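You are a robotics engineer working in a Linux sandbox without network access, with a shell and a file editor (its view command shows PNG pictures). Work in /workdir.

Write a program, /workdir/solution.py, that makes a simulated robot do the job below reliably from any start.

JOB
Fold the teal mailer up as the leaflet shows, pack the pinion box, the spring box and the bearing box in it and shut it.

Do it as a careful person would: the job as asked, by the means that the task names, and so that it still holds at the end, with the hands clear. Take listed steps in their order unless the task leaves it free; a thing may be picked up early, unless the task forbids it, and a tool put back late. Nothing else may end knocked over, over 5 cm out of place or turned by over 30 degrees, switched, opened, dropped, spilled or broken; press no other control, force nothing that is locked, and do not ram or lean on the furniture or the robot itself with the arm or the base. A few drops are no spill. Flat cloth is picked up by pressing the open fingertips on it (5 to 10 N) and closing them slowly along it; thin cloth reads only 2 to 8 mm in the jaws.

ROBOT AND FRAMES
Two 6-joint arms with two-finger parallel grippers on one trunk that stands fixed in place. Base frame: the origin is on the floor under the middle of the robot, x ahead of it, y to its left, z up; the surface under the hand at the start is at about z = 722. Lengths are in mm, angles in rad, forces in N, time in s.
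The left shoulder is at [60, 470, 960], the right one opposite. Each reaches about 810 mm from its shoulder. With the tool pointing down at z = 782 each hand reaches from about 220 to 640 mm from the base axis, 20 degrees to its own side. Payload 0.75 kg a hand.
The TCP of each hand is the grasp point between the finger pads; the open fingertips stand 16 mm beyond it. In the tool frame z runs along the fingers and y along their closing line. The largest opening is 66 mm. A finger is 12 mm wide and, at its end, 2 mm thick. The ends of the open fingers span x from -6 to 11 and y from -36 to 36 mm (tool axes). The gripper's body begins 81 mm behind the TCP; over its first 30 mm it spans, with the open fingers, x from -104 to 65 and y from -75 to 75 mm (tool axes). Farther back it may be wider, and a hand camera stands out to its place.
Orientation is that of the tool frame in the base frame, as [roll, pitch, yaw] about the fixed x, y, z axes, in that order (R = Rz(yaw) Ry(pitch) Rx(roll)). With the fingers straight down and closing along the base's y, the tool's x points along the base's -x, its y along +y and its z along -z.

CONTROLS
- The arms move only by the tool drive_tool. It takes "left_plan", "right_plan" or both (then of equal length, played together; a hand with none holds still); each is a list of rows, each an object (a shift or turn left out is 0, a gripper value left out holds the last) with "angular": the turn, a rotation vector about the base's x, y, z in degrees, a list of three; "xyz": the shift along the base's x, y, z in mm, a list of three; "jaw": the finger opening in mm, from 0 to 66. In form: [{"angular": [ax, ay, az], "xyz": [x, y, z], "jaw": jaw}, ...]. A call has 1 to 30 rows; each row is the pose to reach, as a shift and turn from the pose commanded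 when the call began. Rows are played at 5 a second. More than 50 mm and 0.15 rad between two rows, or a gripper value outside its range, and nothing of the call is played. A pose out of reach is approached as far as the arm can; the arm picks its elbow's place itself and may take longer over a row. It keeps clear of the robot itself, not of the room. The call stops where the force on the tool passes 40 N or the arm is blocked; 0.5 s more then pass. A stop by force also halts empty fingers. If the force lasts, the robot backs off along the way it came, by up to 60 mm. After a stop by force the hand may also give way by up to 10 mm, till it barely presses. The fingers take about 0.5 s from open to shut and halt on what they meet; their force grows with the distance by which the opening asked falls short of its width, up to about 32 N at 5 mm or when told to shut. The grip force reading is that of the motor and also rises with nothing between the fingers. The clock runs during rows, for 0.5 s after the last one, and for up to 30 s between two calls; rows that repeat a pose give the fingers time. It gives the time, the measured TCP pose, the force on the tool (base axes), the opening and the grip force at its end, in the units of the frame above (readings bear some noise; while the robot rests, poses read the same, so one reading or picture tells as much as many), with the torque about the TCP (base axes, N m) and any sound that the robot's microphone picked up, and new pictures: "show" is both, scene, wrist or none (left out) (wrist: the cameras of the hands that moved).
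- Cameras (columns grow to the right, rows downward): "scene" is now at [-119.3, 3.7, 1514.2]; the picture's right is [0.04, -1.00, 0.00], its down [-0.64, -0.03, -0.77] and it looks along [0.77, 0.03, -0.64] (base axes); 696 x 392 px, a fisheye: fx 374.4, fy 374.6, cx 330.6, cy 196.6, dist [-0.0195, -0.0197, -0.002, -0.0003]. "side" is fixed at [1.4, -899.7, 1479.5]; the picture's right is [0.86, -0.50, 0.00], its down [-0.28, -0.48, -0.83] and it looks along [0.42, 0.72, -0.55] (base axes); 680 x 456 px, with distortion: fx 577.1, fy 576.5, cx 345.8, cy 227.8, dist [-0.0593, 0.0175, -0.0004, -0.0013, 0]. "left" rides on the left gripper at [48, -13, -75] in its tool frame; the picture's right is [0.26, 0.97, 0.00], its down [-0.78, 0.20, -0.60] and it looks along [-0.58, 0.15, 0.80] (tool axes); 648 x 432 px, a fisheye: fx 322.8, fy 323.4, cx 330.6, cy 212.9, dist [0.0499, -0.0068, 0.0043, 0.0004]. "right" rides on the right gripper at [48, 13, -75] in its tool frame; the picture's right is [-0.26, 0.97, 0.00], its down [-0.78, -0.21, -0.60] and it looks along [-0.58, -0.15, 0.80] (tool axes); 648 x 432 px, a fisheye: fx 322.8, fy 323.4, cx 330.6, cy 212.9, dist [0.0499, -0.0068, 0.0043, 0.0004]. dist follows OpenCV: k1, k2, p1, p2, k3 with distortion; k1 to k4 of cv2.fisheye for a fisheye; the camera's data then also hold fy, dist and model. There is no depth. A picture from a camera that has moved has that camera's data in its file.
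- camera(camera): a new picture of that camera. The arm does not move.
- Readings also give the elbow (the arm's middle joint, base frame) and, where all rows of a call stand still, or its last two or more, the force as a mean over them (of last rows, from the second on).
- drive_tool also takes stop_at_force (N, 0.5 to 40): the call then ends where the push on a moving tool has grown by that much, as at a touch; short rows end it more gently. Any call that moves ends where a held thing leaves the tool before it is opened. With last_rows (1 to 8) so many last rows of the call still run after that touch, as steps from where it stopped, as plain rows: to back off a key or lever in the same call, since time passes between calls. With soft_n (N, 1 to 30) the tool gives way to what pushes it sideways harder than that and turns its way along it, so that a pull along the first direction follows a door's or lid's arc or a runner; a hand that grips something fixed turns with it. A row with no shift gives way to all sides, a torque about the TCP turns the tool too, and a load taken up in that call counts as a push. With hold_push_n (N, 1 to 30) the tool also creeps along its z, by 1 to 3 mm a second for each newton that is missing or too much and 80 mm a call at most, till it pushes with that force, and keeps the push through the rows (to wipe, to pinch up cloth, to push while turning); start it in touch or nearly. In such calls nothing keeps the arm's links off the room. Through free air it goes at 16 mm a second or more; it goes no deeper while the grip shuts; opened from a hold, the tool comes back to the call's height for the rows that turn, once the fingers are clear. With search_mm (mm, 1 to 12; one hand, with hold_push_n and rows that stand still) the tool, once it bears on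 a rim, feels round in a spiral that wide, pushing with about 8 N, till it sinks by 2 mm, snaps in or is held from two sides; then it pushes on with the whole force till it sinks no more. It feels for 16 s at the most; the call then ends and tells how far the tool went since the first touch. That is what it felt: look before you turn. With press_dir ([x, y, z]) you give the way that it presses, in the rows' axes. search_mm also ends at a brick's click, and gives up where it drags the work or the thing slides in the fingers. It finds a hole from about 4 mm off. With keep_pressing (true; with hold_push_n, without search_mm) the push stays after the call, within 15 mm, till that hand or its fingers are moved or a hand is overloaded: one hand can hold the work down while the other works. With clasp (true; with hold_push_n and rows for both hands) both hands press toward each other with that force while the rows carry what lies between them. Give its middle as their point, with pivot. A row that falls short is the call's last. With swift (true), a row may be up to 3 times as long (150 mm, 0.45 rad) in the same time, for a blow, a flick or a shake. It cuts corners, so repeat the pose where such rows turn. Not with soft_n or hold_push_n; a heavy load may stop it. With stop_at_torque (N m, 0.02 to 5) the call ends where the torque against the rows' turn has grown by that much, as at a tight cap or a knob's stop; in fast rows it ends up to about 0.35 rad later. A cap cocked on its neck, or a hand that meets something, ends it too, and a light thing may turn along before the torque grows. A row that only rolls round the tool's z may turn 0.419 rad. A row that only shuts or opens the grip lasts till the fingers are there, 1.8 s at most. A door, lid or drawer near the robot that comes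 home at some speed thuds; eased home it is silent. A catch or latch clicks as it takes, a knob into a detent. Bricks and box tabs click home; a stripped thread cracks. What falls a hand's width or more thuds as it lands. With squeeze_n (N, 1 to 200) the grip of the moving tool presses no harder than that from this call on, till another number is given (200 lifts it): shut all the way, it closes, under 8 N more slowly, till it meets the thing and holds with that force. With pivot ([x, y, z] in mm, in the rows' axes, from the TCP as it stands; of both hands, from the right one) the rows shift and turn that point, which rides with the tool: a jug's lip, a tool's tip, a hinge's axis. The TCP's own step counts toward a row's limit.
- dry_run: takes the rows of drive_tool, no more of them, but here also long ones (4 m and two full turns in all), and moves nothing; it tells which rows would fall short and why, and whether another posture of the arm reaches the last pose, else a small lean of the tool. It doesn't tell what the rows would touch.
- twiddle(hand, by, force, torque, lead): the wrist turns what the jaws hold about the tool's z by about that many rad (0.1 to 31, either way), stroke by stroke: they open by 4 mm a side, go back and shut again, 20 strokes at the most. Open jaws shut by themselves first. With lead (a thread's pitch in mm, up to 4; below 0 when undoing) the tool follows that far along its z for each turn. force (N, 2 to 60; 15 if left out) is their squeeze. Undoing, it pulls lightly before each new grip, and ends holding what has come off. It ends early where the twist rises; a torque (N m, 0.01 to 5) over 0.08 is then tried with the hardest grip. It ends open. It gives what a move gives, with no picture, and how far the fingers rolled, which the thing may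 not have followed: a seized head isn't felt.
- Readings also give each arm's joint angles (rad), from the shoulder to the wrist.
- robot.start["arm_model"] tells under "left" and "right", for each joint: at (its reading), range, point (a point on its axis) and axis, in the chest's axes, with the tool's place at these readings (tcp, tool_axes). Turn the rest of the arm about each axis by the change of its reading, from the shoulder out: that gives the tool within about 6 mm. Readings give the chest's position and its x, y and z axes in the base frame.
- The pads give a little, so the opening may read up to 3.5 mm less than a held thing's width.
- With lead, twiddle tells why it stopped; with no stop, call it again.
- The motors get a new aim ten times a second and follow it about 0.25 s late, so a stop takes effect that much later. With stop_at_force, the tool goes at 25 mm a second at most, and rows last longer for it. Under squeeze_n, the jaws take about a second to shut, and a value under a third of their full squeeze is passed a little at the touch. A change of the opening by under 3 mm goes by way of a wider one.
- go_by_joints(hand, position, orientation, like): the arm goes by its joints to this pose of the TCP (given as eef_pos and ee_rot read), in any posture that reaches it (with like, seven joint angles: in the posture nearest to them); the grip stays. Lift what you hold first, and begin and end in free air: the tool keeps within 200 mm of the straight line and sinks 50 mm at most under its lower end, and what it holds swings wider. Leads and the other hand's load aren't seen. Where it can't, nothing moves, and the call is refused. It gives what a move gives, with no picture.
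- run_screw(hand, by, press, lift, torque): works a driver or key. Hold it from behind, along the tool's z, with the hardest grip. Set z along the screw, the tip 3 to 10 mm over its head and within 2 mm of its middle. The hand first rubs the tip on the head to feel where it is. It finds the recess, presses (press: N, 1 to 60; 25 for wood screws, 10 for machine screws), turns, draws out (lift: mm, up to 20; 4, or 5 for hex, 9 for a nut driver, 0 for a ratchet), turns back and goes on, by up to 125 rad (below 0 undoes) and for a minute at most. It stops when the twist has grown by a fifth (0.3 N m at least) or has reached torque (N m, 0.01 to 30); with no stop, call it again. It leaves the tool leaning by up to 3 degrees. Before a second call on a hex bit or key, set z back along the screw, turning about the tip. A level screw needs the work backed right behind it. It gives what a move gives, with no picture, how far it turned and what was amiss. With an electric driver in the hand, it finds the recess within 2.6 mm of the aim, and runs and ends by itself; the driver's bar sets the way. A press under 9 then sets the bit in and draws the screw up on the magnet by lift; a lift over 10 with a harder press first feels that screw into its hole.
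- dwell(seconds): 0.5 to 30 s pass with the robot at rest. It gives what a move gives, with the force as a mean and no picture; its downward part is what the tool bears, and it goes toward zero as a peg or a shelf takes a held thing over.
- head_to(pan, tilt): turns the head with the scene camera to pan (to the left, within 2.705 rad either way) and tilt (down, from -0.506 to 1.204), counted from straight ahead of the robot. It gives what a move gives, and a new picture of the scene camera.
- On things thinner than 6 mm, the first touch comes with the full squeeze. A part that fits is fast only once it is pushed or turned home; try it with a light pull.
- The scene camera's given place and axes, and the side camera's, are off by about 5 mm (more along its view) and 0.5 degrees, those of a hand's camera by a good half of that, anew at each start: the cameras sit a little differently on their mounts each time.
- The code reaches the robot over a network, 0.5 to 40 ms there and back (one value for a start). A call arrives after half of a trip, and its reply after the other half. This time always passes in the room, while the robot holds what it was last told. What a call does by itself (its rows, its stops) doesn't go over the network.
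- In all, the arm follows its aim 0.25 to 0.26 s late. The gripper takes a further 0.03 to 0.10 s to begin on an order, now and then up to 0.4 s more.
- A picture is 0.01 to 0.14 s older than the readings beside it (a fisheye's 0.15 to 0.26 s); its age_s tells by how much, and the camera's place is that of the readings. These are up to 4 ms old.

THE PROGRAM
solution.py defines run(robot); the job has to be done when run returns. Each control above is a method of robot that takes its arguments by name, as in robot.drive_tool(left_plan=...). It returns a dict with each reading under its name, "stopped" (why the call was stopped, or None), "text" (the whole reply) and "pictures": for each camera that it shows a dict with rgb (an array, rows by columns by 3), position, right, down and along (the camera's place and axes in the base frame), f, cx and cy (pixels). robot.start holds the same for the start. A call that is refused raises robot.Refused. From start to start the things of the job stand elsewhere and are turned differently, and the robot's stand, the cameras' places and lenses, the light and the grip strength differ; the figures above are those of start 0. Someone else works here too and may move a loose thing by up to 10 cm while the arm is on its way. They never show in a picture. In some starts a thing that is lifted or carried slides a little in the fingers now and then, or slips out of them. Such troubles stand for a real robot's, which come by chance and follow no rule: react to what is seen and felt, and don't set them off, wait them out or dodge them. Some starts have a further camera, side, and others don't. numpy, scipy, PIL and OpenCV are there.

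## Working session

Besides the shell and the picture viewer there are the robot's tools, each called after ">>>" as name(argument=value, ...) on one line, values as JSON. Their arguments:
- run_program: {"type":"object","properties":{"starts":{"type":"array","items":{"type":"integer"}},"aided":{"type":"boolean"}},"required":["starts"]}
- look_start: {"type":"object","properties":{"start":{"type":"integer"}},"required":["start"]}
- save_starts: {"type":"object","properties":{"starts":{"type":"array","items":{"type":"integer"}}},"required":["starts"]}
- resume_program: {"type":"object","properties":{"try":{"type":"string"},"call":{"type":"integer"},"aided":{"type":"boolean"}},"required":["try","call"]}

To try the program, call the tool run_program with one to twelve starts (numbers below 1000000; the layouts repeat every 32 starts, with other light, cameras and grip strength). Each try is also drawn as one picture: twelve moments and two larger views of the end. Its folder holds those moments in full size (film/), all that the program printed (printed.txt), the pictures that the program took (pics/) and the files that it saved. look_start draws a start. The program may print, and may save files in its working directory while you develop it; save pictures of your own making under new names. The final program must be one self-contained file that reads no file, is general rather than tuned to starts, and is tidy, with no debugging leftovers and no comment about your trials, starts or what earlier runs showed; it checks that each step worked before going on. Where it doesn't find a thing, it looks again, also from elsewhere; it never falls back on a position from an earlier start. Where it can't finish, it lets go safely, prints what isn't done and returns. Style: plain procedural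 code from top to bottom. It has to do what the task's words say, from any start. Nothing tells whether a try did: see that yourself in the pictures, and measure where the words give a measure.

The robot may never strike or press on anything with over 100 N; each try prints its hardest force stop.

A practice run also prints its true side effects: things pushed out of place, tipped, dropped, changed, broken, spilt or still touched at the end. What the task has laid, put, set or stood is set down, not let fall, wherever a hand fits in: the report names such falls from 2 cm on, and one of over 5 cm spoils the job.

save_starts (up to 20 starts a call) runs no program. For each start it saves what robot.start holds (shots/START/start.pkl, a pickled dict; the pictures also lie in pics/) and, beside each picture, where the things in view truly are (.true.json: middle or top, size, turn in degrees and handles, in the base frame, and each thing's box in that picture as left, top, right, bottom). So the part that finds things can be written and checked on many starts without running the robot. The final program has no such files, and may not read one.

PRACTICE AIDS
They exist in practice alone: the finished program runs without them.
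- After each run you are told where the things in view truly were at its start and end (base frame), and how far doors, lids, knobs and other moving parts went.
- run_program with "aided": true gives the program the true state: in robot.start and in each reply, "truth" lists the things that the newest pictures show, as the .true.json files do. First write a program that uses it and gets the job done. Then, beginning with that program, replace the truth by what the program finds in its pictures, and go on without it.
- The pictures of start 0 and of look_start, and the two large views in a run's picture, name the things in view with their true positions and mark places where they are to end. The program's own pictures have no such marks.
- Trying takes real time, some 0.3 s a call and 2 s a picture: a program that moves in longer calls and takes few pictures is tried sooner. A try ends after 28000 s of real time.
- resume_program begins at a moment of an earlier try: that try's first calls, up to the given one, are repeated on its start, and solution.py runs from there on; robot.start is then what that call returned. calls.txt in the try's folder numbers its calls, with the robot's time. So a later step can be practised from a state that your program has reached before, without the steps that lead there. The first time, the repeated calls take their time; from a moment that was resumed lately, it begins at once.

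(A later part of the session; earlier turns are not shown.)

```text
truly, at the end (base frame, mm): teal mailer middle [387.0, 100.0, 723.0], turned -90.0 degrees; pinion box middle [397.0, 102.0, 733.0], turned -180.0 degrees; spring box middle [392.0, 100.0, 749.0], turned -179.0 degrees; bearing box middle [392.0, 98.0, 765.0], turned -180.0 degrees; teal mailer left wall top middle [388.0, 180.0, 784.0], turned to 93.0 degrees (shut 90.0, open 0.0); green club t-shirt middle [367.0, -294.0, 748.0], its own corners (two of the hem, then the upper outer ends) [[473.0, -345.0, 724.0], [379.0, -250.0, 724.0], [376.0, -281.0, 728.0], [411.0, -383.0, 723.0]], the middle of its top edge [301.0, -278.0, 726.0], 22% lying open; teal mailer left outer wall middle [388.0, 183.0, 754.0], turned to 89.6 degrees (shut 90.0, open 0.0); teal mailer left lid wing middle [389.0, 169.0, 760.0], turned to 95.6 degrees (shut 90.0, open 0.0); teal mailer left inner wall middle [388.0, 176.0, 754.0], turned to 86.3 degrees (shut 90.0, open 0.0); teal mailer lid middle [388.0, 100.0, 783.0], turned to 91.0 degrees (shut 90.0, open 0.0); order tray middle [350.0, -109.0, 728.0], turned -87.0 degrees; teal mailer tuck flap middle [338.0, 100.0, 754.0], turned to 88.5 degrees (shut 90.0, open 0.0); teal mailer front wall middle [335.0, 100.0, 754.0], turned to 87.4 degrees (shut 90.0, open 0.0); teal mailer back wall middle [438.0, 100.0, 754.0], turned to 91.2 degrees (shut 90.0, open 0.0); teal mailer right wall top middle [387.0, 19.0, 784.0], turned to 94.4 degrees (shut 90.0, open 0.0); teal mailer right lid wing middle [388.0, 30.0, 760.0], turned to 95.5 degrees (shut 90.0, open 0.0)
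truly, parts that move: teal mailer right inner wall turns from 90 (shut) to 0 (open) degrees: -0 at the start, -0 to 111.4 on the way, 84.9 at the end; teal mailer right wall top turns from 90 (shut) to 0 (open) degrees: -0 at the start, -0.4 to 98.6 on the way, 94.4 at the end; teal mailer right front ear turns from 90 (shut) to 0 (open) degrees: -0 at the start, -74.6 to 157.8 on the way, 89.4 at the end; teal mailer left outer wall turns from 90 (shut) to 0 (open) degrees: -0 at the start, -0.2 to 90.5 on the way, 89.6 at the end; teal mailer right outer wall turns from 90 (shut) to 0 (open) degrees: -0 at the start, -0.2 to 90.5 on the way, 89.6 at the end; teal mailer left wall top turns from 90 (shut) to 0 (open) degrees: -0 at the start, -0.2 to 98.3 on the way, 93 at the end; teal mailer left front ear turns from 90 (shut) to 0 (open) degrees: -0 at the start, -74.6 to 143.7 on the way, 89.4 at the end; teal mailer left back ear turns from 90 (shut) to 0 (open) degrees: 0 at the start, -62.4 to 152 on the way, 89.4 at the end
MARK m17 call 556 t=1002
real 2068 s, cpu 46 s

start 26: the program ran to its end; ended at 1042 s after 583 calls; force stops 0; side effects: none; picture: runs/086_start26/film.png
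truly, at the start (base frame, mm): teal mailer middle [316.0, 120.0, 723.0], turned -71.0 degrees; pinion box middle [335.0, -178.0, 734.0], turned -90.0 degrees; teal mailer inside top [320.0, 122.0, 725.0], turned -71.0 degrees; spring box middle [415.0, -177.0, 734.0], turned -90.0 degrees; bearing box middle [493.0, -177.0, 734.0], turned -90.0 degrees; teal mailer back wall middle [394.0, 147.0, 723.0], turned to -0.0 degrees (shut 90.0, open 0.0); teal mailer lid middle [470.0, 173.0, 723.0], turned to -0.0 degrees (shut 90.0, open 0.0); teal mailer right back ear middle [425.0, 49.0, 723.0], turned to 0.0 degrees (shut 90.0, open 0.0); teal mailer left back ear middle [359.0, 243.0, 723.0], turned to 0.0 degrees (shut 90.0, open 0.0); teal mailer right lid wing middle [500.0, 84.0, 723.0], turned to 0.0 degrees (shut 90.0, open 0.0); teal mailer left lid wing middle [439.0, 262.0, 723.0], turned to 0.0 degrees (shut 90.0, open 0.0); teal mailer right outer wall middle [353.0, 12.0, 723.0], turned to -0.0 degrees (shut 90.0, open 0.0); teal mailer left outer wall middle [279.0, 228.0, 723.0], turned to -0.0 degrees (shut 90.0, open 0.0); order tray middle [415.0, -177.0, 728.0], turned -90.0 degrees; teal mailer tuck flap middle [542.0, 198.0, 723.0], turned to -0.0 degrees (shut 90.0, open 0.0); teal mailer right wall top middle [364.0, -20.0, 723.0], turned to -0.0 degrees (shut 90.0, open 0.0)
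truly, at the end (base frame, mm): teal mailer middle [392.0, 99.0, 724.0], turned -89.0 degrees; pinion box middle [394.0, 100.0, 733.0], turned -178.0 degrees; teal mailer inside top [396.0, 99.0, 725.0], turned -89.0 degrees; spring box middle [400.0, 100.0, 749.0], turned -179.0 degrees; bearing box middle [397.0, 100.0, 765.0], turned -178.0 degrees; teal mailer left wall top middle [391.0, 179.0, 784.0], turned to 93.4 degrees (shut 90.0, open 0.0); teal mailer left outer wall middle [391.0, 183.0, 754.0], turned to 89.6 degrees (shut 90.0, open 0.0); teal mailer left lid wing middle [392.0, 170.0, 760.0], turned to 93.4 degrees (shut 90.0, open 0.0); teal mailer left inner wall middle [391.0, 175.0, 754.0], turned to 86.0 degrees (shut 90.0, open 0.0); green club t-shirt middle [367.0, -394.0, 748.0], its own corners (two of the hem, then the upper outer ends) [[473.0, -445.0, 724.0], [379.0, -350.0, 724.0], [376.0, -381.0, 728.0], [411.0, -483.0, 723.0]], the middle of its top edge [301.0, -378.0, 726.0], 22% lying open; order tray middle [415.0, -177.0, 728.0], turned -90.0 degrees; teal mailer lid middle [392.0, 99.0, 783.0], turned to 91.0 degrees (shut 90.0, open 0.0); orange club t-shirt middle [364.0, 458.0, 745.0], its own corners (two of the hem, then the upper outer ends) [[256.0, 515.0, 724.0], [351.0, 420.0, 724.0], [355.0, 449.0, 727.0], [319.0, 552.0, 723.0]], the middle of its top edge [430.0, 448.0, 726.0], 23% lying open; teal mailer tuck flap middle [343.0, 99.0, 754.0], turned to 88.6 degrees (shut 90.0, open 0.0); teal mailer front wall middle [339.0, 99.0, 754.0], turned to 88.5 degrees (shut 90.0, open 0.0); teal mailer back wall middle [442.0, 99.0, 754.0], turned to 91.3 degrees (shut 90.0, open 0.0)
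truly, parts that move: teal mailer back wall turns from 90 (shut) to 0 (open) degrees: -0 at the start, -0.2 to 158.2 on the way, 91.3 at the end; teal mailer lid turns from 90 (shut) to 0 (open) degrees: -0 at the start, -21.1 to 91.4 on the way, 91 at the end; teal mailer right back ear turns from 90 (shut) to 0 (open) degrees: 0 at the start, -68.5 to 153 on the way, 89.5 at the end; teal mailer left back ear turns from 90 (shut) to 0 (open) degrees: 0 at the start, -62.8 to 148.6 on the way, 89.4 at the end; teal mailer right lid wing turns from 90 (shut) to 0 (open) degrees: 0 at the start, -24.2 to 159.9 on the way, 95.4 at the end; teal mailer left lid wing turns from 90 (shut) to 0 (open) degrees: 0 at the start, 0 to 162.1 on the way, 93.4 at the end; teal mailer right outer wall turns from 90 (shut) to 0 (open) degrees: -0 at the start, -0.3 to 90.5 on the way, 89.6 at the end; teal mailer left outer wall turns from 90 (shut) to 0 (open) degrees: -0 at the start, -0.2 to 90.8 on the way, 89.6 at the end
MARK m17 call 583 t=1042
real 2239 s, cpu 48 s

start 28: the program ran to its end; ended at 1027 s after 565 calls; force stops 0; side effects: none; picture: runs/086_start28/film.png
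truly, at the start (base frame, mm): teal mailer middle [364.0, 119.0, 723.0], turned -59.0 degrees; pinion box middle [402.0, -160.0, 734.0], turned -96.0 degrees; teal mailer inside top [367.0, 121.0, 725.0], turned -59.0 degrees; spring box middle [482.0, -168.0, 734.0], turned -96.0 degrees; bearing box middle [559.0, -176.0, 734.0], turned -96.0 degrees; teal mailer front wall middle [293.0, 78.0, 723.0], turned to 0.0 degrees (shut 90.0, open 0.0); teal mailer right front ear middle [346.0, -10.0, 723.0], turned to -0.0 degrees (shut 90.0, open 0.0); teal mailer right outer wall middle [421.0, 21.0, 723.0], turned to -0.0 degrees (shut 90.0, open 0.0); teal mailer back wall middle [434.0, 161.0, 723.0], turned to -0.0 degrees (shut 90.0, open 0.0); teal mailer left front ear middle [242.0, 167.0, 723.0], turned to -0.0 degrees (shut 90.0, open 0.0); teal mailer left outer wall middle [306.0, 217.0, 723.0], turned to -0.0 degrees (shut 90.0, open 0.0); teal mailer right wall top middle [439.0, -8.0, 723.0], turned to -0.0 degrees (shut 90.0, open 0.0); teal mailer right back ear middle [485.0, 72.0, 723.0], turned to 0.0 degrees (shut 90.0, open 0.0); teal mailer left back ear middle [381.0, 248.0, 723.0], turned to 0.0 degrees (shut 90.0, open 0.0); teal mailer left wall top middle [288.0, 247.0, 723.0], turned to -0.0 degrees (shut 90.0, open 0.0); teal mailer right inner wall middle [455.0, -37.0, 723.0], turned to -0.0 degrees (shut 90.0, open 0.0)
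truly, at the end (base frame, mm): teal mailer middle [390.0, 97.0, 723.0], turned -89.0 degrees; pinion box middle [396.0, 96.0, 733.0], turned -179.0 degrees; teal mailer inside top [394.0, 97.0, 725.0], turned -89.0 degrees; spring box middle [397.0, 100.0, 749.0], turned -179.0 degrees; bearing box middle [397.0, 100.0, 765.0], turned -179.0 degrees; teal mailer left wall top middle [389.0, 177.0, 784.0], turned to 93.1 degrees (shut 90.0, open 0.0); teal mailer left outer wall middle [389.0, 181.0, 754.0], turned to 89.6 degrees (shut 90.0, open 0.0); teal mailer left lid wing middle [390.0, 167.0, 760.0], turned to 95.7 degrees (shut 90.0, open 0.0); teal mailer left inner wall middle [389.0, 174.0, 754.0], turned to 86.2 degrees (shut 90.0, open 0.0); green club t-shirt middle [367.0, -394.0, 748.0], its own corners (two of the hem, then the upper outer ends) [[473.0, -445.0, 724.0], [379.0, -350.0, 724.0], [376.0, -381.0, 728.0], [411.0, -483.0, 723.0]], the middle of its top edge [301.0, -378.0, 726.0], 22% lying open; teal mailer lid middle [390.0, 97.0, 783.0], turned to 91.0 degrees (shut 90.0, open 0.0); orange club t-shirt middle [365.0, 459.0, 745.0], its own corners (two of the hem, then the upper outer ends) [[257.0, 515.0, 724.0], [350.0, 420.0, 724.0], [355.0, 449.0, 727.0], [319.0, 552.0, 723.0]], the middle of its top edge [430.0, 447.0, 726.0], 22% lying open; teal mailer tuck flap middle [341.0, 97.0, 754.0], turned to 88.6 degrees (shut 90.0, open 0.0); teal mailer front wall middle [337.0, 97.0, 754.0], turned to 88.4 degrees (shut 90.0, open 0.0); order tray middle [482.0, -168.0, 728.0], turned -96.0 degrees; teal mailer back wall middle [441.0, 98.0, 754.0], turned to 91.3 degrees (shut 90.0, open 0.0)
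truly, parts that move: teal mailer front wall turns from 90 (shut) to 0 (open) degrees: 0 at the start, 0 to 159.1 on the way, 88.4 at the end; teal mailer right front ear turns from 90 (shut) to 0 (open) degrees: -0 at the start, -70.8 to 157.2 on the way, 90.1 at the end; teal mailer right outer wall turns from 90 (shut) to 0 (open) degrees: -0 at the start, -0.2 to 90.4 on the way, 89.6 at the end; teal mailer back wall turns from 90 (shut) to 0 (open) degrees: -0 at the start, -0.3 to 157.8 on the way, 91.3 at the end; teal mailer left front ear turns from 90 (shut) to 0 (open) degrees: -0 at the start, -70.8 to 144.1 on the way, 89.4 at the end; teal mailer left outer wall turns from 90 (shut) to 0 (open) degrees: -0 at the start, -0.2 to 90.5 on the way, 89.6 at the end; teal mailer right wall top turns from 90 (shut) to 0 (open) degrees: -0 at the start, -0.4 to 98.2 on the way, 94.6 at the end; teal mailer right back ear turns from 90 (shut) to 0 (open) degrees: 0 at the start, -67.1 to 145.2 on the way, 90 at the end
MARK m17 call 565 t=1027
real 2293 s, cpu 50 s

start 30: the program ran to its end; ended at 1041 s after 583 calls; force stops 0; side effects: none; picture: runs/086_start30/film.png
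truly, at the start (base frame, mm): teal mailer middle [309.0, 166.0, 723.0], turned -114.0 degrees; pinion box middle [316.0, -82.0, 734.0], turned -87.0 degrees; teal mailer inside top [312.0, 165.0, 725.0], turned -114.0 degrees; spring box middle [396.0, -77.0, 734.0], turned -87.0 degrees; bearing box middle [474.0, -73.0, 734.0], turned -87.0 degrees; teal mailer left inner wall middle [384.0, 331.0, 723.0], turned to -0.0 degrees (shut 90.0, open 0.0); teal mailer left wall top middle [370.0, 301.0, 723.0], turned to -0.0 degrees (shut 90.0, open 0.0); teal mailer left back ear middle [425.0, 226.0, 723.0], turned to 0.0 degrees (shut 90.0, open 0.0); teal mailer left outer wall middle [356.0, 270.0, 723.0], turned to -0.0 degrees (shut 90.0, open 0.0); teal mailer left lid wing middle [496.0, 185.0, 723.0], turned to 0.0 degrees (shut 90.0, open 0.0); teal mailer left front ear middle [278.0, 293.0, 723.0], turned to -0.0 degrees (shut 90.0, open 0.0); order tray middle [396.0, -77.0, 728.0], turned -87.0 degrees; teal mailer back wall middle [384.0, 132.0, 723.0], turned to -0.0 degrees (shut 90.0, open 0.0); teal mailer lid middle [457.0, 99.0, 723.0], turned to -0.0 degrees (shut 90.0, open 0.0); teal mailer right inner wall middle [234.0, 2.0, 723.0], turned to -0.0 degrees (shut 90.0, open 0.0); teal mailer right back ear middle [340.0, 40.0, 723.0], turned to 0.0 degrees (shut 90.0, open 0.0)
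truly, at the end (base frame, mm): teal mailer middle [382.0, 97.0, 724.0], turned -89.0 degrees; pinion box middle [386.0, 97.0, 733.0], turned -179.0 degrees; spring box middle [389.0, 96.0, 749.0], turned -179.0 degrees; teal mailer left wall top middle [381.0, 177.0, 784.0], turned to 93.4 degrees (shut 90.0, open 0.0); green club t-shirt middle [367.0, -293.0, 748.0], its own corners (two of the hem, then the upper outer ends) [[474.0, -345.0, 724.0], [379.0, -250.0, 724.0], [376.0, -281.0, 728.0], [411.0, -382.0, 723.0]], the middle of its top edge [301.0, -278.0, 726.0], 22% lying open; teal mailer left outer wall middle [381.0, 180.0, 754.0], turned to 89.6 degrees (shut 90.0, open 0.0); teal mailer left lid wing middle [382.0, 168.0, 760.0], turned to 92.3 degrees (shut 90.0, open 0.0); teal mailer left inner wall middle [381.0, 173.0, 754.0], turned to 85.9 degrees (shut 90.0, open 0.0); teal mailer lid middle [382.0, 97.0, 782.0], turned to 91.2 degrees (shut 90.0, open 0.0); teal mailer front wall middle [330.0, 96.0, 754.0], turned to 89.0 degrees (shut 90.0, open 0.0); teal mailer tuck flap middle [333.0, 96.0, 753.0], turned to 88.4 degrees (shut 90.0, open 0.0); teal mailer back wall middle [433.0, 97.0, 754.0], turned to 91.3 degrees (shut 90.0, open 0.0); order tray middle [396.0, -80.0, 728.0], turned -88.0 degrees; teal mailer right wall top middle [383.0, 16.0, 784.0], turned to 95.0 degrees (shut 90.0, open 0.0); teal mailer right lid wing middle [384.0, 27.0, 760.0], turned to 96.0 degrees (shut 90.0, open 0.0); teal mailer right outer wall middle [383.0, 13.0, 754.0], turned to 89.6 degrees (shut 90.0, open 0.0)
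truly, parts that move: teal mailer left inner wall turns from 90 (shut) to 0 (open) degrees: -0 at the start, -0.2 to 109.6 on the way, 85.9 at the end; teal mailer left wall top turns from 90 (shut) to 0 (open) degrees: -0 at the start, -0.4 to 99.1 on the way, 93.4 at the end; teal mailer left back ear turns from 90 (shut) to 0 (open) degrees: 0 at the start, -62.6 to 144 on the way, 89.4 at the end; teal mailer left outer wall turns from 90 (shut) to 0 (open) degrees: -0 at the start, -0.2 to 90.5 on the way, 89.6 at the end; teal mailer left lid wing turns from 90 (shut) to 0 (open) degrees: 0 at the start, 0 to 161.1 on the way, 92.3 at the end; teal mailer left front ear turns from 90 (shut) to 0 (open) degrees: -0 at the start, -69.8 to 151.4 on the way, 89.4 at the end; teal mailer back wall turns from 90 (shut) to 0 (open) degrees: -0 at the start, -0.4 to 158.1 on the way, 91.3 at the end; teal mailer lid turns from 90 (shut) to 0 (open) degrees: -0 at the start, -21.1 to 91.4 on the way, 91.2 at the end
MARK m17 call 583 t=1041
real 2158 s, cpu 51 s

start 0: the program ran to its end; ended at 1063 s after 586 calls; force stops 2, the hardest at 42 N; side effects: none; picture: runs/086_start0/film.png
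truly, at the start (base frame, mm): teal mailer middle [404.0, 142.0, 723.0], turned -82.0 degrees; pinion box middle [366.0, -192.0, 734.0], turned -84.0 degrees; teal mailer inside top [408.0, 143.0, 725.0], turned -82.0 degrees; spring box middle [446.0, -184.0, 734.0], turned -84.0 degrees; bearing box middle [523.0, -176.0, 734.0], turned -84.0 degrees; teal mailer front wall middle [323.0, 130.0, 723.0], turned to 0.0 degrees (shut 90.0, open 0.0); order tray middle [446.0, -184.0, 728.0], turned -84.0 degrees; teal mailer right inner wall middle [430.0, -36.0, 723.0], turned to -0.0 degrees (shut 90.0, open 0.0); teal mailer right front ear middle [339.0, 29.0, 723.0], turned to -0.0 degrees (shut 90.0, open 0.0); teal mailer right wall top middle [426.0, -4.0, 723.0], turned to -0.0 degrees (shut 90.0, open 0.0); teal mailer left front ear middle [309.0, 232.0, 723.0], turned to -0.0 degrees (shut 90.0, open 0.0); teal mailer right outer wall middle [421.0, 30.0, 723.0], turned to -0.0 degrees (shut 90.0, open 0.0); teal mailer left outer wall middle [387.0, 255.0, 723.0], turned to -0.0 degrees (shut 90.0, open 0.0); teal mailer back wall middle [485.0, 154.0, 723.0], turned to -0.0 degrees (shut 90.0, open 0.0); teal mailer left wall top middle [382.0, 289.0, 723.0], turned to -0.0 degrees (shut 90.0, open 0.0); teal mailer right back ear middle [499.0, 53.0, 723.0], turned to 0.0 degrees (shut 90.0, open 0.0)
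truly, at the end (base frame, mm): teal mailer middle [385.0, 105.0, 723.0], turned -89.0 degrees; pinion box middle [392.0, 106.0, 733.0], turned -180.0 degrees; spring box middle [391.0, 108.0, 749.0], turned -178.0 degrees; bearing box middle [392.0, 108.0, 765.0], turned -179.0 degrees; teal mailer left wall top middle [383.0, 185.0, 784.0], turned to 92.3 degrees (shut 90.0, open 0.0); teal mailer left outer wall middle [383.0, 188.0, 754.0], turned to 89.6 degrees (shut 90.0, open 0.0); teal mailer left lid wing middle [384.0, 175.0, 760.0], turned to 94.6 degrees (shut 90.0, open 0.0); teal mailer left inner wall middle [383.0, 181.0, 755.0], turned to 87.1 degrees (shut 90.0, open 0.0); teal mailer lid middle [385.0, 105.0, 783.0], turned to 91.0 degrees (shut 90.0, open 0.0); order tray middle [446.0, -184.0, 728.0], turned -84.0 degrees; teal mailer tuck flap middle [336.0, 104.0, 754.0], turned to 88.5 degrees (shut 90.0, open 0.0); teal mailer front wall middle [332.0, 104.0, 754.0], turned to 87.1 degrees (shut 90.0, open 0.0); green club t-shirt middle [467.0, -394.0, 748.0], its own corners (two of the hem, then the upper outer ends) [[573.0, -445.0, 724.0], [479.0, -350.0, 724.0], [476.0, -381.0, 728.0], [511.0, -483.0, 723.0]], the middle of its top edge [401.0, -378.0, 726.0], 22% lying open; teal mailer back wall middle [435.0, 106.0, 754.0], turned to 91.3 degrees (shut 90.0, open 0.0); orange club t-shirt middle [464.0, 459.0, 745.0], its own corners (two of the hem, then the upper outer ends) [[356.0, 515.0, 724.0], [450.0, 420.0, 724.0], [455.0, 449.0, 726.0], [419.0, 552.0, 723.0]], the middle of its top edge [530.0, 448.0, 726.0], 22% lying open; teal mailer right wall top middle [386.0, 25.0, 784.0], turned to 94.4 degrees (shut 90.0, open 0.0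)
truly, parts that move: teal mailer front wall turns from 90 (shut) to 0 (open) degrees: 0 at the start, 0 to 161.4 on the way, 87.1 at the end; teal mailer right inner wall turns from 90 (shut) to 0 (open) degrees: -0 at the start, -0 to 110.6 on the way, 84.9 at the end; teal mailer right front ear turns from 90 (shut) to 0 (open) degrees: -0 at the start, -78.5 to 155.4 on the way, 90.1 at the end; teal mailer right wall top turns from 90 (shut) to 0 (open) degrees: -0 at the start, -0.3 to 98.1 on the way, 94.4 at the end; teal mailer left front ear turns from 90 (shut) to 0 (open) degrees: -0 at the start, -78.5 to 148 on the way, 89.4 at the end; teal mailer right outer wall turns from 90 (shut) to 0 (open) degrees: -0 at the start, -0.2 to 90.4 on the way, 89.6 at the end; teal mailer left outer wall turns from 90 (shut) to 0 (open) degrees: -0 at the start, -0.5 to 90.5 on the way, 89.6 at the end; teal mailer back wall turns from 90 (shut) to 0 (open) degrees: -0 at the start, -0.1 to 156.5 on the way, 91.3 at the end
Trying again: stopped in row 5 (left hand): the force on the tool passed its limit at 41 N (the readings are f
Trying again: stopped in row 4 (left hand): the force on the tool passed its limit at 42 N (the readings are f
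MARK m17 call 586 t=1063
real 2240 s, cpu 49 s

start 7: the program ran to its end; ended at 1030 s after 574 calls; force stops 0; side effects: none; picture: runs/086_start7/film.png
truly, at the start (base frame, mm): teal mailer middle [361.0, 133.0, 723.0], turned -87.0 degrees; pinion box middle [329.0, -163.0, 734.0], turned -90.0 degrees; teal mailer inside top [365.0, 134.0, 725.0], turned -87.0 degrees; spring box middle [409.0, -164.0, 734.0], turned -90.0 degrees; bearing box middle [487.0, -165.0, 734.0], turned -90.0 degrees; order tray middle [409.0, -164.0, 728.0], turned -90.0 degrees; teal mailer right inner wall middle [372.0, -47.0, 723.0], turned to -0.0 degrees (shut 90.0, open 0.0); green club t-shirt middle [417.0, -344.0, 748.0], its own corners (two of the hem, then the upper outer ends) [[523.0, -395.0, 724.0], [429.0, -300.0, 724.0], [426.0, -331.0, 728.0], [461.0, -433.0, 723.0]], the middle of its top edge [351.0, -328.0, 726.0], 22% lying open; teal mailer right wall top middle [370.0, -14.0, 723.0], turned to -0.0 degrees (shut 90.0, open 0.0); teal mailer right outer wall middle [368.0, 20.0, 723.0], turned to -0.0 degrees (shut 90.0, open 0.0); teal mailer front wall middle [280.0, 129.0, 723.0], turned to 0.0 degrees (shut 90.0, open 0.0); teal mailer right back ear middle [448.0, 36.0, 723.0], turned to 0.0 degrees (shut 90.0, open 0.0); teal mailer right front ear middle [287.0, 27.0, 723.0], turned to -0.0 degrees (shut 90.0, open 0.0); teal mailer left front ear middle [275.0, 231.0, 723.0], turned to -0.0 degrees (shut 90.0, open 0.0); teal mailer back wall middle [443.0, 138.0, 723.0], turned to -0.0 degrees (shut 90.0, open 0.0); teal mailer left outer wall middle [355.0, 247.0, 723.0], turned to -0.0 degrees (shut 90.0, open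 0.0)
truly, at the end (base frame, mm): teal mailer middle [387.0, 101.0, 724.0], turned -90.0 degrees; teal mailer inside top [391.0, 101.0, 725.0], turned -90.0 degrees; spring box middle [393.0, 104.0, 749.0], turned -179.0 degrees; bearing box middle [394.0, 104.0, 765.0], turned -179.0 degrees; teal mailer left wall top middle [387.0, 182.0, 784.0], turned to 93.2 degrees (shut 90.0, open 0.0); teal mailer left outer wall middle [387.0, 185.0, 754.0], turned to 89.6 degrees (shut 90.0, open 0.0); teal mailer left lid wing middle [388.0, 171.0, 760.0], turned to 95.7 degrees (shut 90.0, open 0.0); teal mailer left inner wall middle [387.0, 178.0, 754.0], turned to 86.1 degrees (shut 90.0, open 0.0); green club t-shirt middle [417.0, -344.0, 748.0], its own corners (two of the hem, then the upper outer ends) [[523.0, -395.0, 724.0], [429.0, -300.0, 724.0], [426.0, -331.0, 728.0], [461.0, -433.0, 723.0]], the middle of its top edge [351.0, -328.0, 726.0], 22% lying open; order tray middle [409.0, -164.0, 728.0], turned -90.0 degrees; teal mailer lid middle [387.0, 101.0, 783.0], turned to 90.9 degrees (shut 90.0, open 0.0); teal mailer tuck flap middle [338.0, 101.0, 754.0], turned to 88.7 degrees (shut 90.0, open 0.0); teal mailer front wall middle [334.0, 101.0, 754.0], turned to 88.1 degrees (shut 90.0, open 0.0); teal mailer back wall middle [438.0, 102.0, 754.0], turned to 91.3 degrees (shut 90.0, open 0.0); orange club t-shirt middle [413.0, 513.0, 747.0], its own corners (two of the hem, then the upper outer ends) [[307.0, 565.0, 724.0], [401.0, 470.0, 724.0], [404.0, 500.0, 728.0], [369.0, 602.0, 723.0]], the middle of its top edge [479.0, 498.0, 726.0], 22% lying open; teal mailer right wall top middle [387.0, 21.0, 784.0], turned to 94.9 degrees (shut 90.0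, open 0.0)
truly, parts that move: teal mailer right inner wall turns from 90 (shut) to 0 (open) degrees: -0 at the start, -0 to 110.7 on the way, 84.4 at the end; teal mailer right wall top turns from 90 (shut) to 0 (open) degrees: -0 at the start, -0 to 98.2 on the way, 94.9 at the end; teal mailer right outer wall turns from 90 (shut) to 0 (open) degrees: -0 at the start, -0.3 to 90.4 on the way, 89.6 at the end; teal mailer front wall turns from 90 (shut) to 0 (open) degrees: 0 at the start, 0 to 158.5 on the way, 88.1 at the end; teal mailer right back ear turns from 90 (shut) to 0 (open) degrees: 0 at the start, -68.4 to 147.2 on the way, 89.5 at the end; teal mailer right front ear turns from 90 (shut) to 0 (open) degrees: -0 at the start, -68.6 to 156.4 on the way, 90.1 at the end; teal mailer left front ear turns from 90 (shut) to 0 (open) degrees: -0 at the start, -68.6 to 152.5 on the way, 89.4 at the end; teal mailer back wall turns from 90 (shut) to 0 (open) degrees: -0 at the start, -0.2 to 158.1 on the way, 91.3 at the end
MARK m17 call 574 t=1030
real 2193 s, cpu 51 s

start 9: the program ran to its end; ended at 1038 s after 570 calls; force stops 0; side effects: none; picture: runs/086_start9/film.png
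truly, at the start (base frame, mm): teal mailer middle [321.0, 96.0, 723.0], turned -102.0 degrees; pinion box middle [385.0, -187.0, 734.0], turned -72.0 degrees; teal mailer inside top [325.0, 95.0, 725.0], turned -102.0 degrees; spring box middle [461.0, -163.0, 734.0], turned -72.0 degrees; bearing box middle [535.0, -139.0, 734.0], turned -72.0 degrees; teal mailer back wall middle [401.0, 79.0, 723.0], turned to -0.0 degrees (shut 90.0, open 0.0); teal mailer front wall middle [241.0, 113.0, 723.0], turned to 0.0 degrees (shut 90.0, open 0.0); teal mailer left outer wall middle [345.0, 208.0, 723.0], turned to -0.0 degrees (shut 90.0, open 0.0); teal mailer left back ear middle [421.0, 180.0, 723.0], turned to 0.0 degrees (shut 90.0, open 0.0); teal mailer right outer wall middle [297.0, -15.0, 723.0], turned to -0.0 degrees (shut 90.0, open 0.0); teal mailer right back ear middle [378.0, -21.0, 723.0], turned to 0.0 degrees (shut 90.0, open 0.0); teal mailer right inner wall middle [283.0, -81.0, 723.0], turned to -0.0 degrees (shut 90.0, open 0.0); teal mailer left front ear middle [263.0, 213.0, 723.0], turned to -0.0 degrees (shut 90.0, open 0.0); teal mailer left wall top middle [352.0, 241.0, 723.0], turned to -0.0 degrees (shut 90.0, open 0.0); teal mailer right front ear middle [221.0, 13.0, 723.0], turned to -0.0 degrees (shut 90.0, open 0.0); teal mailer lid middle [480.0, 62.0, 723.0], turned to -0.0 degrees (shut 90.0, open 0.0)
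truly, at the end (base frame, mm): teal mailer middle [390.0, 104.0, 723.0], turned -88.0 degrees; pinion box middle [398.0, 104.0, 733.0], turned -179.0 degrees; spring box middle [397.0, 104.0, 749.0], turned -179.0 degrees; bearing box middle [395.0, 106.0, 765.0], turned -178.0 degrees; teal mailer left wall top middle [388.0, 184.0, 784.0], turned to 92.7 degrees (shut 90.0, open 0.0); teal mailer left outer wall middle [388.0, 187.0, 754.0], turned to 89.6 degrees (shut 90.0, open 0.0); teal mailer left lid wing middle [389.0, 174.0, 760.0], turned to 95.5 degrees (shut 90.0, open 0.0); teal mailer left inner wall middle [388.0, 180.0, 755.0], turned to 86.6 degrees (shut 90.0, open 0.0); green club t-shirt middle [367.0, -394.0, 748.0], its own corners (two of the hem, then the upper outer ends) [[473.0, -445.0, 724.0], [379.0, -350.0, 724.0], [376.0, -381.0, 728.0], [411.0, -483.0, 723.0]], the middle of its top edge [301.0, -378.0, 726.0], 22% lying open; teal mailer lid middle [390.0, 104.0, 783.0], turned to 90.9 degrees (shut 90.0, open 0.0); orange club t-shirt middle [364.0, 457.0, 744.0], its own corners (two of the hem, then the upper outer ends) [[256.0, 515.0, 724.0], [350.0, 420.0, 724.0], [356.0, 448.0, 726.0], [319.0, 552.0, 723.0]], the middle of its top edge [430.0, 447.0, 726.0], 23% lying open; order tray middle [463.0, -162.0, 728.0], turned -72.0 degrees; teal mailer tuck flap middle [341.0, 102.0, 754.0], turned to 88.6 degrees (shut 90.0, open 0.0); teal mailer front wall middle [337.0, 102.0, 754.0], turned to 86.7 degrees (shut 90.0, open 0.0); teal mailer back wall middle [441.0, 105.0, 754.0], turned to 91.2 degrees (shut 90.0, open 0.0); teal mailer right wall top middle [392.0, 24.0, 784.0], turned to 94.6 degrees (shut 90.0, open 0.0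)
truly, parts that move: teal mailer back wall turns from 90 (shut) to 0 (open) degrees: -0 at the start, -0.1 to 157.3 on the way, 91.2 at the end; teal mailer front wall turns from 90 (shut) to 0 (open) degrees: 0 at the start, 0 to 159.1 on the way, 86.7 at the end; teal mailer left outer wall turns from 90 (shut) to 0 (open) degrees: -0 at the start, -0.2 to 90.6 on the way, 89.6 at the end; teal mailer left back ear turns from 90 (shut) to 0 (open) degrees: 0 at the start, -59.6 to 144.7 on the way, 89.4 at the end; teal mailer right outer wall turns from 90 (shut) to 0 (open) degrees: -0 at the start, -0.2 to 90.4 on the way, 89.6 at the end; teal mailer right back ear turns from 90 (shut) to 0 (open) degrees: 0 at the start, -65.6 to 149.3 on the way, 89.5 at the end; teal mailer right inner wall turns from 90 (shut) to 0 (open) degrees: -0 at the start, -0 to 110.5 on the way, 84.7 at the end; teal mailer left front ear turns from 90 (shut) to 0 (open) degrees: -0 at the start, -71 to 149.4 on the way, 89.4 at the end
MARK m17 call 570 t=1038
real 2318 s, cpu 49 s

start 27: the program ran to its end; ended at 1067 s after 598 calls; force stops 0; side effects: none; picture: runs/086_start27/film.png
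truly, at the start (base frame, mm): teal mailer middle [334.0, 100.0, 723.0], turned -87.0 degrees; pinion box middle [317.0, -187.0, 734.0], turned -76.0 degrees; teal mailer inside top [338.0, 100.0, 725.0], turned -87.0 degrees; spring box middle [395.0, -168.0, 734.0], turned -76.0 degrees; bearing box middle [471.0, -149.0, 734.0], turned -76.0 degrees; teal mailer right inner wall middle [343.0, -81.0, 723.0], turned to -0.0 degrees (shut 90.0, open 0.0); teal mailer left outer wall middle [328.0, 214.0, 723.0], turned to -0.0 degrees (shut 90.0, open 0.0); order tray middle [395.0, -168.0, 728.0], turned -76.0 degrees; teal mailer front wall middle [252.0, 96.0, 723.0], turned to 0.0 degrees (shut 90.0, open 0.0); teal mailer left front ear middle [248.0, 198.0, 723.0], turned to -0.0 degrees (shut 90.0, open 0.0); teal mailer right wall top middle [342.0, -48.0, 723.0], turned to -0.0 degrees (shut 90.0, open 0.0); teal mailer back wall middle [416.0, 104.0, 723.0], turned to -0.0 degrees (shut 90.0, open 0.0); teal mailer left wall top middle [326.0, 248.0, 723.0], turned to -0.0 degrees (shut 90.0, open 0.0); teal mailer left back ear middle [409.0, 206.0, 723.0], turned to 0.0 degrees (shut 90.0, open 0.0); teal mailer right outer wall middle [340.0, -14.0, 723.0], turned to -0.0 degrees (shut 90.0, open 0.0); teal mailer left inner wall middle [324.0, 280.0, 723.0], turned to -0.0 degrees (shut 90.0, open 0.0)
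truly, at the end (base frame, mm): teal mailer middle [382.0, 99.0, 724.0], turned -88.0 degrees; pinion box middle [387.0, 101.0, 733.0], turned -176.0 degrees; teal mailer inside top [386.0, 99.0, 725.0], turned -88.0 degrees; spring box middle [401.0, 102.0, 749.0], turned -177.0 degrees; bearing box middle [386.0, 105.0, 765.0], turned -177.0 degrees; teal mailer left wall top middle [380.0, 179.0, 784.0], turned to 91.9 degrees (shut 90.0, open 0.0); teal mailer left lid wing middle [380.0, 169.0, 763.0], turned to 93.2 degrees (shut 90.0, open 0.0); teal mailer left outer wall middle [380.0, 182.0, 754.0], turned to 89.5 degrees (shut 90.0, open 0.0); teal mailer left front ear middle [348.0, 178.0, 754.0], turned to 89.4 degrees (shut 90.0, open 0.0); green club t-shirt middle [367.0, -393.0, 748.0], its own corners (two of the hem, then the upper outer ends) [[474.0, -445.0, 724.0], [379.0, -350.0, 724.0], [376.0, -381.0, 728.0], [411.0, -482.0, 723.0]], the middle of its top edge [301.0, -378.0, 726.0], 22% lying open; order tray middle [403.0, -165.0, 728.0], turned -76.0 degrees; teal mailer lid middle [382.0, 99.0, 785.0], turned to 88.5 degrees (shut 90.0, open 0.0); orange club t-shirt middle [365.0, 458.0, 744.0], its own corners (two of the hem, then the upper outer ends) [[256.0, 515.0, 724.0], [350.0, 420.0, 724.0], [355.0, 449.0, 727.0], [319.0, 552.0, 723.0]], the middle of its top edge [430.0, 448.0, 726.0], 23% lying open; teal mailer tuck flap middle [333.0, 97.0, 758.0], turned to 90.7 degrees (shut 90.0, open 0.0); teal mailer front wall middle [328.0, 97.0, 754.0], turned to 85.4 degrees (shut 90.0, open 0.0); teal mailer back wall middle [433.0, 100.0, 754.0], turned to 91.3 degrees (shut 90.0, open 0.0)
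truly, parts that move: teal mailer right inner wall turns from 90 (shut) to 0 (open) degrees: -0 at the start, -0 to 110.6 on the way, 84.4 at the end; teal mailer left outer wall turns from 90 (shut) to 0 (open) degrees: -0 at the start, -0.2 to 90.4 on the way, 89.5 at the end; teal mailer front wall turns from 90 (shut) to 0 (open) degrees: 0 at the start, 0 to 144.4 on the way, 85.4 at the end; teal mailer left front ear turns from 90 (shut) to 0 (open) degrees: -0 at the start, -21.4 to 150 on the way, 89.4 at the end; teal mailer right wall top turns from 90 (shut) to 0 (open) degrees: -0 at the start, -0.1 to 96.1 on the way, 94.9 at the end; teal mailer back wall turns from 90 (shut) to 0 (open) degrees: -0 at the start, -0.1 to 156.5 on the way, 91.3 at the end; teal mailer left wall top turns from 90 (shut) to 0 (open) degrees: -0 at the start, -0.1 to 94.6 on the way, 91.9 at the end; teal mailer left back ear turns from 90 (shut) to 0 (open) degrees: 0 at the start, -58.4 to 138 on the way, 89.4 at the end
MARK m17 call 598 t=1067
real 2307 s, cpu 51 s

start 20: the program ran to its end; ended at 1035 s after 571 calls; force stops 0; side effects: none; picture: runs/086_start20/film.png
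truly, at the start (base frame, mm): teal mailer middle [353.0, 222.0, 723.0], turned -118.0 degrees; pinion box middle [430.0, -85.0, 734.0], turned -77.0 degrees; teal mailer inside top [356.0, 220.0, 725.0], turned -118.0 degrees; spring box middle [507.0, -66.0, 734.0], turned -77.0 degrees; bearing box middle [583.0, -48.0, 734.0], turned -77.0 degrees; teal mailer right inner wall middle [268.0, 62.0, 723.0], turned to -0.0 degrees (shut 90.0, open 0.0); teal mailer right back ear middle [376.0, 94.0, 723.0], turned to 0.0 degrees (shut 90.0, open 0.0); order tray middle [507.0, -66.0, 728.0], turned -77.0 degrees; teal mailer right wall top middle [283.0, 91.0, 723.0], turned to -0.0 degrees (shut 90.0, open 0.0); teal mailer right lid wing middle [452.0, 63.0, 723.0], turned to 0.0 degrees (shut 90.0, open 0.0); teal mailer right outer wall middle [299.0, 121.0, 723.0], turned to -0.0 degrees (shut 90.0, open 0.0); green club t-shirt middle [417.0, -294.0, 748.0], its own corners (two of the hem, then the upper outer ends) [[523.0, -345.0, 724.0], [429.0, -250.0, 724.0], [426.0, -281.0, 728.0], [461.0, -383.0, 723.0]], the middle of its top edge [351.0, -278.0, 726.0], 22% lying open; teal mailer front wall middle [281.0, 260.0, 723.0], turned to 0.0 degrees (shut 90.0, open 0.0); teal mailer left outer wall middle [406.0, 323.0, 723.0], turned to -0.0 degrees (shut 90.0, open 0.0); teal mailer left front ear middle [330.0, 350.0, 723.0], turned to -0.0 degrees (shut 90.0, open 0.0); teal mailer back wall middle [425.0, 183.0, 723.0], turned to -0.0 degrees (shut 90.0, open 0.0)
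truly, at the end (base frame, mm): teal mailer middle [391.0, 93.0, 724.0], turned -90.0 degrees; pinion box middle [398.0, 89.0, 733.0], turned 179.0 degrees; bearing box middle [398.0, 92.0, 765.0], turned -180.0 degrees; teal mailer left wall top middle [392.0, 173.0, 784.0], turned to 92.8 degrees (shut 90.0, open 0.0); green club t-shirt middle [417.0, -294.0, 748.0], its own corners (two of the hem, then the upper outer ends) [[523.0, -345.0, 724.0], [429.0, -250.0, 724.0], [426.0, -281.0, 728.0], [461.0, -383.0, 723.0]], the middle of its top edge [351.0, -278.0, 726.0], 22% lying open; teal mailer left lid wing middle [393.0, 164.0, 760.0], turned to 92.6 degrees (shut 90.0, open 0.0); teal mailer left outer wall middle [392.0, 176.0, 754.0], turned to 89.6 degrees (shut 90.0, open 0.0); teal mailer left inner wall middle [392.0, 169.0, 755.0], turned to 86.5 degrees (shut 90.0, open 0.0); teal mailer lid middle [391.0, 93.0, 783.0], turned to 90.9 degrees (shut 90.0, open 0.0); teal mailer tuck flap middle [342.0, 93.0, 754.0], turned to 88.7 degrees (shut 90.0, open 0.0); teal mailer front wall middle [339.0, 93.0, 754.0], turned to 88.3 degrees (shut 90.0, open 0.0); teal mailer back wall middle [442.0, 92.0, 754.0], turned to 91.3 degrees (shut 90.0, open 0.0); teal mailer right wall top middle [391.0, 12.0, 784.0], turned to 94.9 degrees (shut 90.0, open 0.0); teal mailer right lid wing middle [392.0, 21.0, 760.0], turned to 92.2 degrees (shut 90.0, open 0.0); teal mailer right outer wall middle [391.0, 9.0, 754.0], turned to 89.6 degrees (shut 90.0, open 0.0); teal mailer right inner wall middle [391.0, 16.0, 754.0], turned to 84.6 degrees (shut 90.0, open 0.0)
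truly, parts that move: teal mailer right inner wall turns from 90 (shut) to 0 (open) degrees: -0 at the start, -0 to 111.2 on the way, 84.6 at the end; teal mailer right back ear turns from 90 (shut) to 0 (open) degrees: 0 at the start, -67.4 to 144.2 on the way, 90 at the end; teal mailer right wall top turns from 90 (shut) to 0 (open) degrees: -0 at the start, -0.1 to 98.1 on the way, 94.9 at the end; teal mailer right lid wing turns from 90 (shut) to 0 (open) degrees: 0 at the start, -23.2 to 161.1 on the way, 92.2 at the end; teal mailer right outer wall turns from 90 (shut) to 0 (open) degrees: -0 at the start, -0.2 to 90.4 on the way, 89.6 at the end; teal mailer front wall turns from 90 (shut) to 0 (open) degrees: 0 at the start, 0 to 158.8 on the way, 88.3 at the end; teal mailer left outer wall turns from 90 (shut) to 0 (open) degrees: -0 at the start, -0.2 to 90.4 on the way, 89.6 at the end; teal mailer left front ear turns from 90 (shut) to 0 (open) degrees: -0 at the start, -70 to 146.1 on the way, 89.4 at the end
MARK m17 call 571 t=1035
real 2104 s, cpu 51 s

start 3: the program ran to its end; ended at 1012 s after 556 calls; force stops 0; side effects: none; picture: runs/086_start3/film.png
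truly, at the start (base frame, mm): teal mailer middle [364.0, 96.0, 723.0], turned -56.0 degrees; pinion box middle [360.0, -170.0, 734.0], turned -90.0 degrees; teal mailer inside top [368.0, 98.0, 725.0], turned -56.0 degrees; spring box middle [440.0, -170.0, 734.0], turned -90.0 degrees; bearing box middle [518.0, -169.0, 734.0], turned -90.0 degrees; teal mailer front wall middle [297.0, 51.0, 723.0], turned to 0.0 degrees (shut 90.0, open 0.0); teal mailer left outer wall middle [301.0, 191.0, 723.0], turned to -0.0 degrees (shut 90.0, open 0.0); teal mailer left front ear middle [240.0, 136.0, 723.0], turned to -0.0 degrees (shut 90.0, open 0.0); teal mailer back wall middle [432.0, 142.0, 723.0], turned to -0.0 degrees (shut 90.0, open 0.0); teal mailer left wall top middle [282.0, 219.0, 723.0], turned to -0.0 degrees (shut 90.0, open 0.0); teal mailer left back ear middle [374.0, 226.0, 723.0], turned to 0.0 degrees (shut 90.0, open 0.0); teal mailer right outer wall middle [428.0, 2.0, 723.0], turned to -0.0 degrees (shut 90.0, open 0.0); order tray middle [440.0, -170.0, 728.0], turned -90.0 degrees; teal mailer right front ear middle [355.0, -34.0, 723.0], turned to -0.0 degrees (shut 90.0, open 0.0); teal mailer left inner wall middle [263.0, 246.0, 723.0], turned to -0.0 degrees (shut 90.0, open 0.0); teal mailer right back ear middle [488.0, 56.0, 723.0], turned to 0.0 degrees (shut 90.0, open 0.0)
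truly, at the end (base frame, mm): teal mailer middle [378.0, 101.0, 723.0], turned -88.0 degrees; pinion box middle [387.0, 96.0, 733.0], turned -178.0 degrees; teal mailer inside top [382.0, 101.0, 725.0], turned -88.0 degrees; spring box middle [384.0, 98.0, 749.0], turned -179.0 degrees; bearing box middle [385.0, 100.0, 765.0], turned -179.0 degrees; teal mailer left wall top middle [376.0, 181.0, 784.0], turned to 93.3 degrees (shut 90.0, open 0.0); teal mailer left lid wing middle [377.0, 171.0, 762.0], turned to 94.1 degrees (shut 90.0, open 0.0); teal mailer left outer wall middle [376.0, 184.0, 754.0], turned to 89.6 degrees (shut 90.0, open 0.0); teal mailer left inner wall middle [376.0, 177.0, 754.0], turned to 86.0 degrees (shut 90.0, open 0.0); teal mailer lid middle [379.0, 101.0, 784.0], turned to 89.6 degrees (shut 90.0, open 0.0); green club t-shirt middle [417.0, -394.0, 748.0], its own corners (two of the hem, then the upper outer ends) [[523.0, -445.0, 724.0], [429.0, -350.0, 724.0], [426.0, -381.0, 728.0], [461.0, -483.0, 723.0]], the middle of its top edge [351.0, -378.0, 726.0], 22% lying open; order tray middle [438.0, -169.0, 728.0], turned -90.0 degrees; teal mailer tuck flap middle [329.0, 99.0, 756.0], turned to 90.0 degrees (shut 90.0, open 0.0); teal mailer front wall middle [326.0, 99.0, 754.0], turned to 88.5 degrees (shut 90.0, open 0.0); orange club t-shirt middle [406.0, 462.0, 744.0], its own corners (two of the hem, then the upper outer ends) [[305.0, 518.0, 724.0], [383.0, 426.0, 724.0], [401.0, 455.0, 726.0], [369.0, 553.0, 723.0]], the middle of its top edge [478.0, 446.0, 726.0], 23% lying open; teal mailer back wall middle [429.0, 102.0, 754.0], turned to 91.3 degrees (shut 90.0, open 0.0)
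truly, parts that move: teal mailer front wall turns from 90 (shut) to 0 (open) degrees: 0 at the start, 0 to 159.8 on the way, 88.5 at the end; teal mailer left outer wall turns from 90 (shut) to 0 (open) degrees: -0 at the start, -0.2 to 90.5 on the way, 89.6 at the end; teal mailer left front ear turns from 90 (shut) to 0 (open) degrees: -0 at the start, -73.4 to 144.8 on the way, 89.4 at the end; teal mailer back wall turns from 90 (shut) to 0 (open) degrees: -0 at the start, -0 to 157.5 on the way, 91.3 at the end; teal mailer left wall top turns from 90 (shut) to 0 (open) degrees: -0 at the start, -0 to 98.1 on the way, 93.3 at the end; teal mailer left back ear turns from 90 (shut) to 0 (open) degrees: 0 at the start, -61.5 to 146.7 on the way, 89.4 at the end; teal mailer right outer wall turns from 90 (shut) to 0 (open) degrees: -0 at the start, -0.2 to 90.5 on the way, 89.6 at the end; teal mailer right front ear turns from 90 (shut) to 0 (open) degrees: -0 at the start, -73.4 to 155.5 on the way, 90.2 at the end
MARK m17 call 556 t=1012
real 2297 s, cpu 47 s
```

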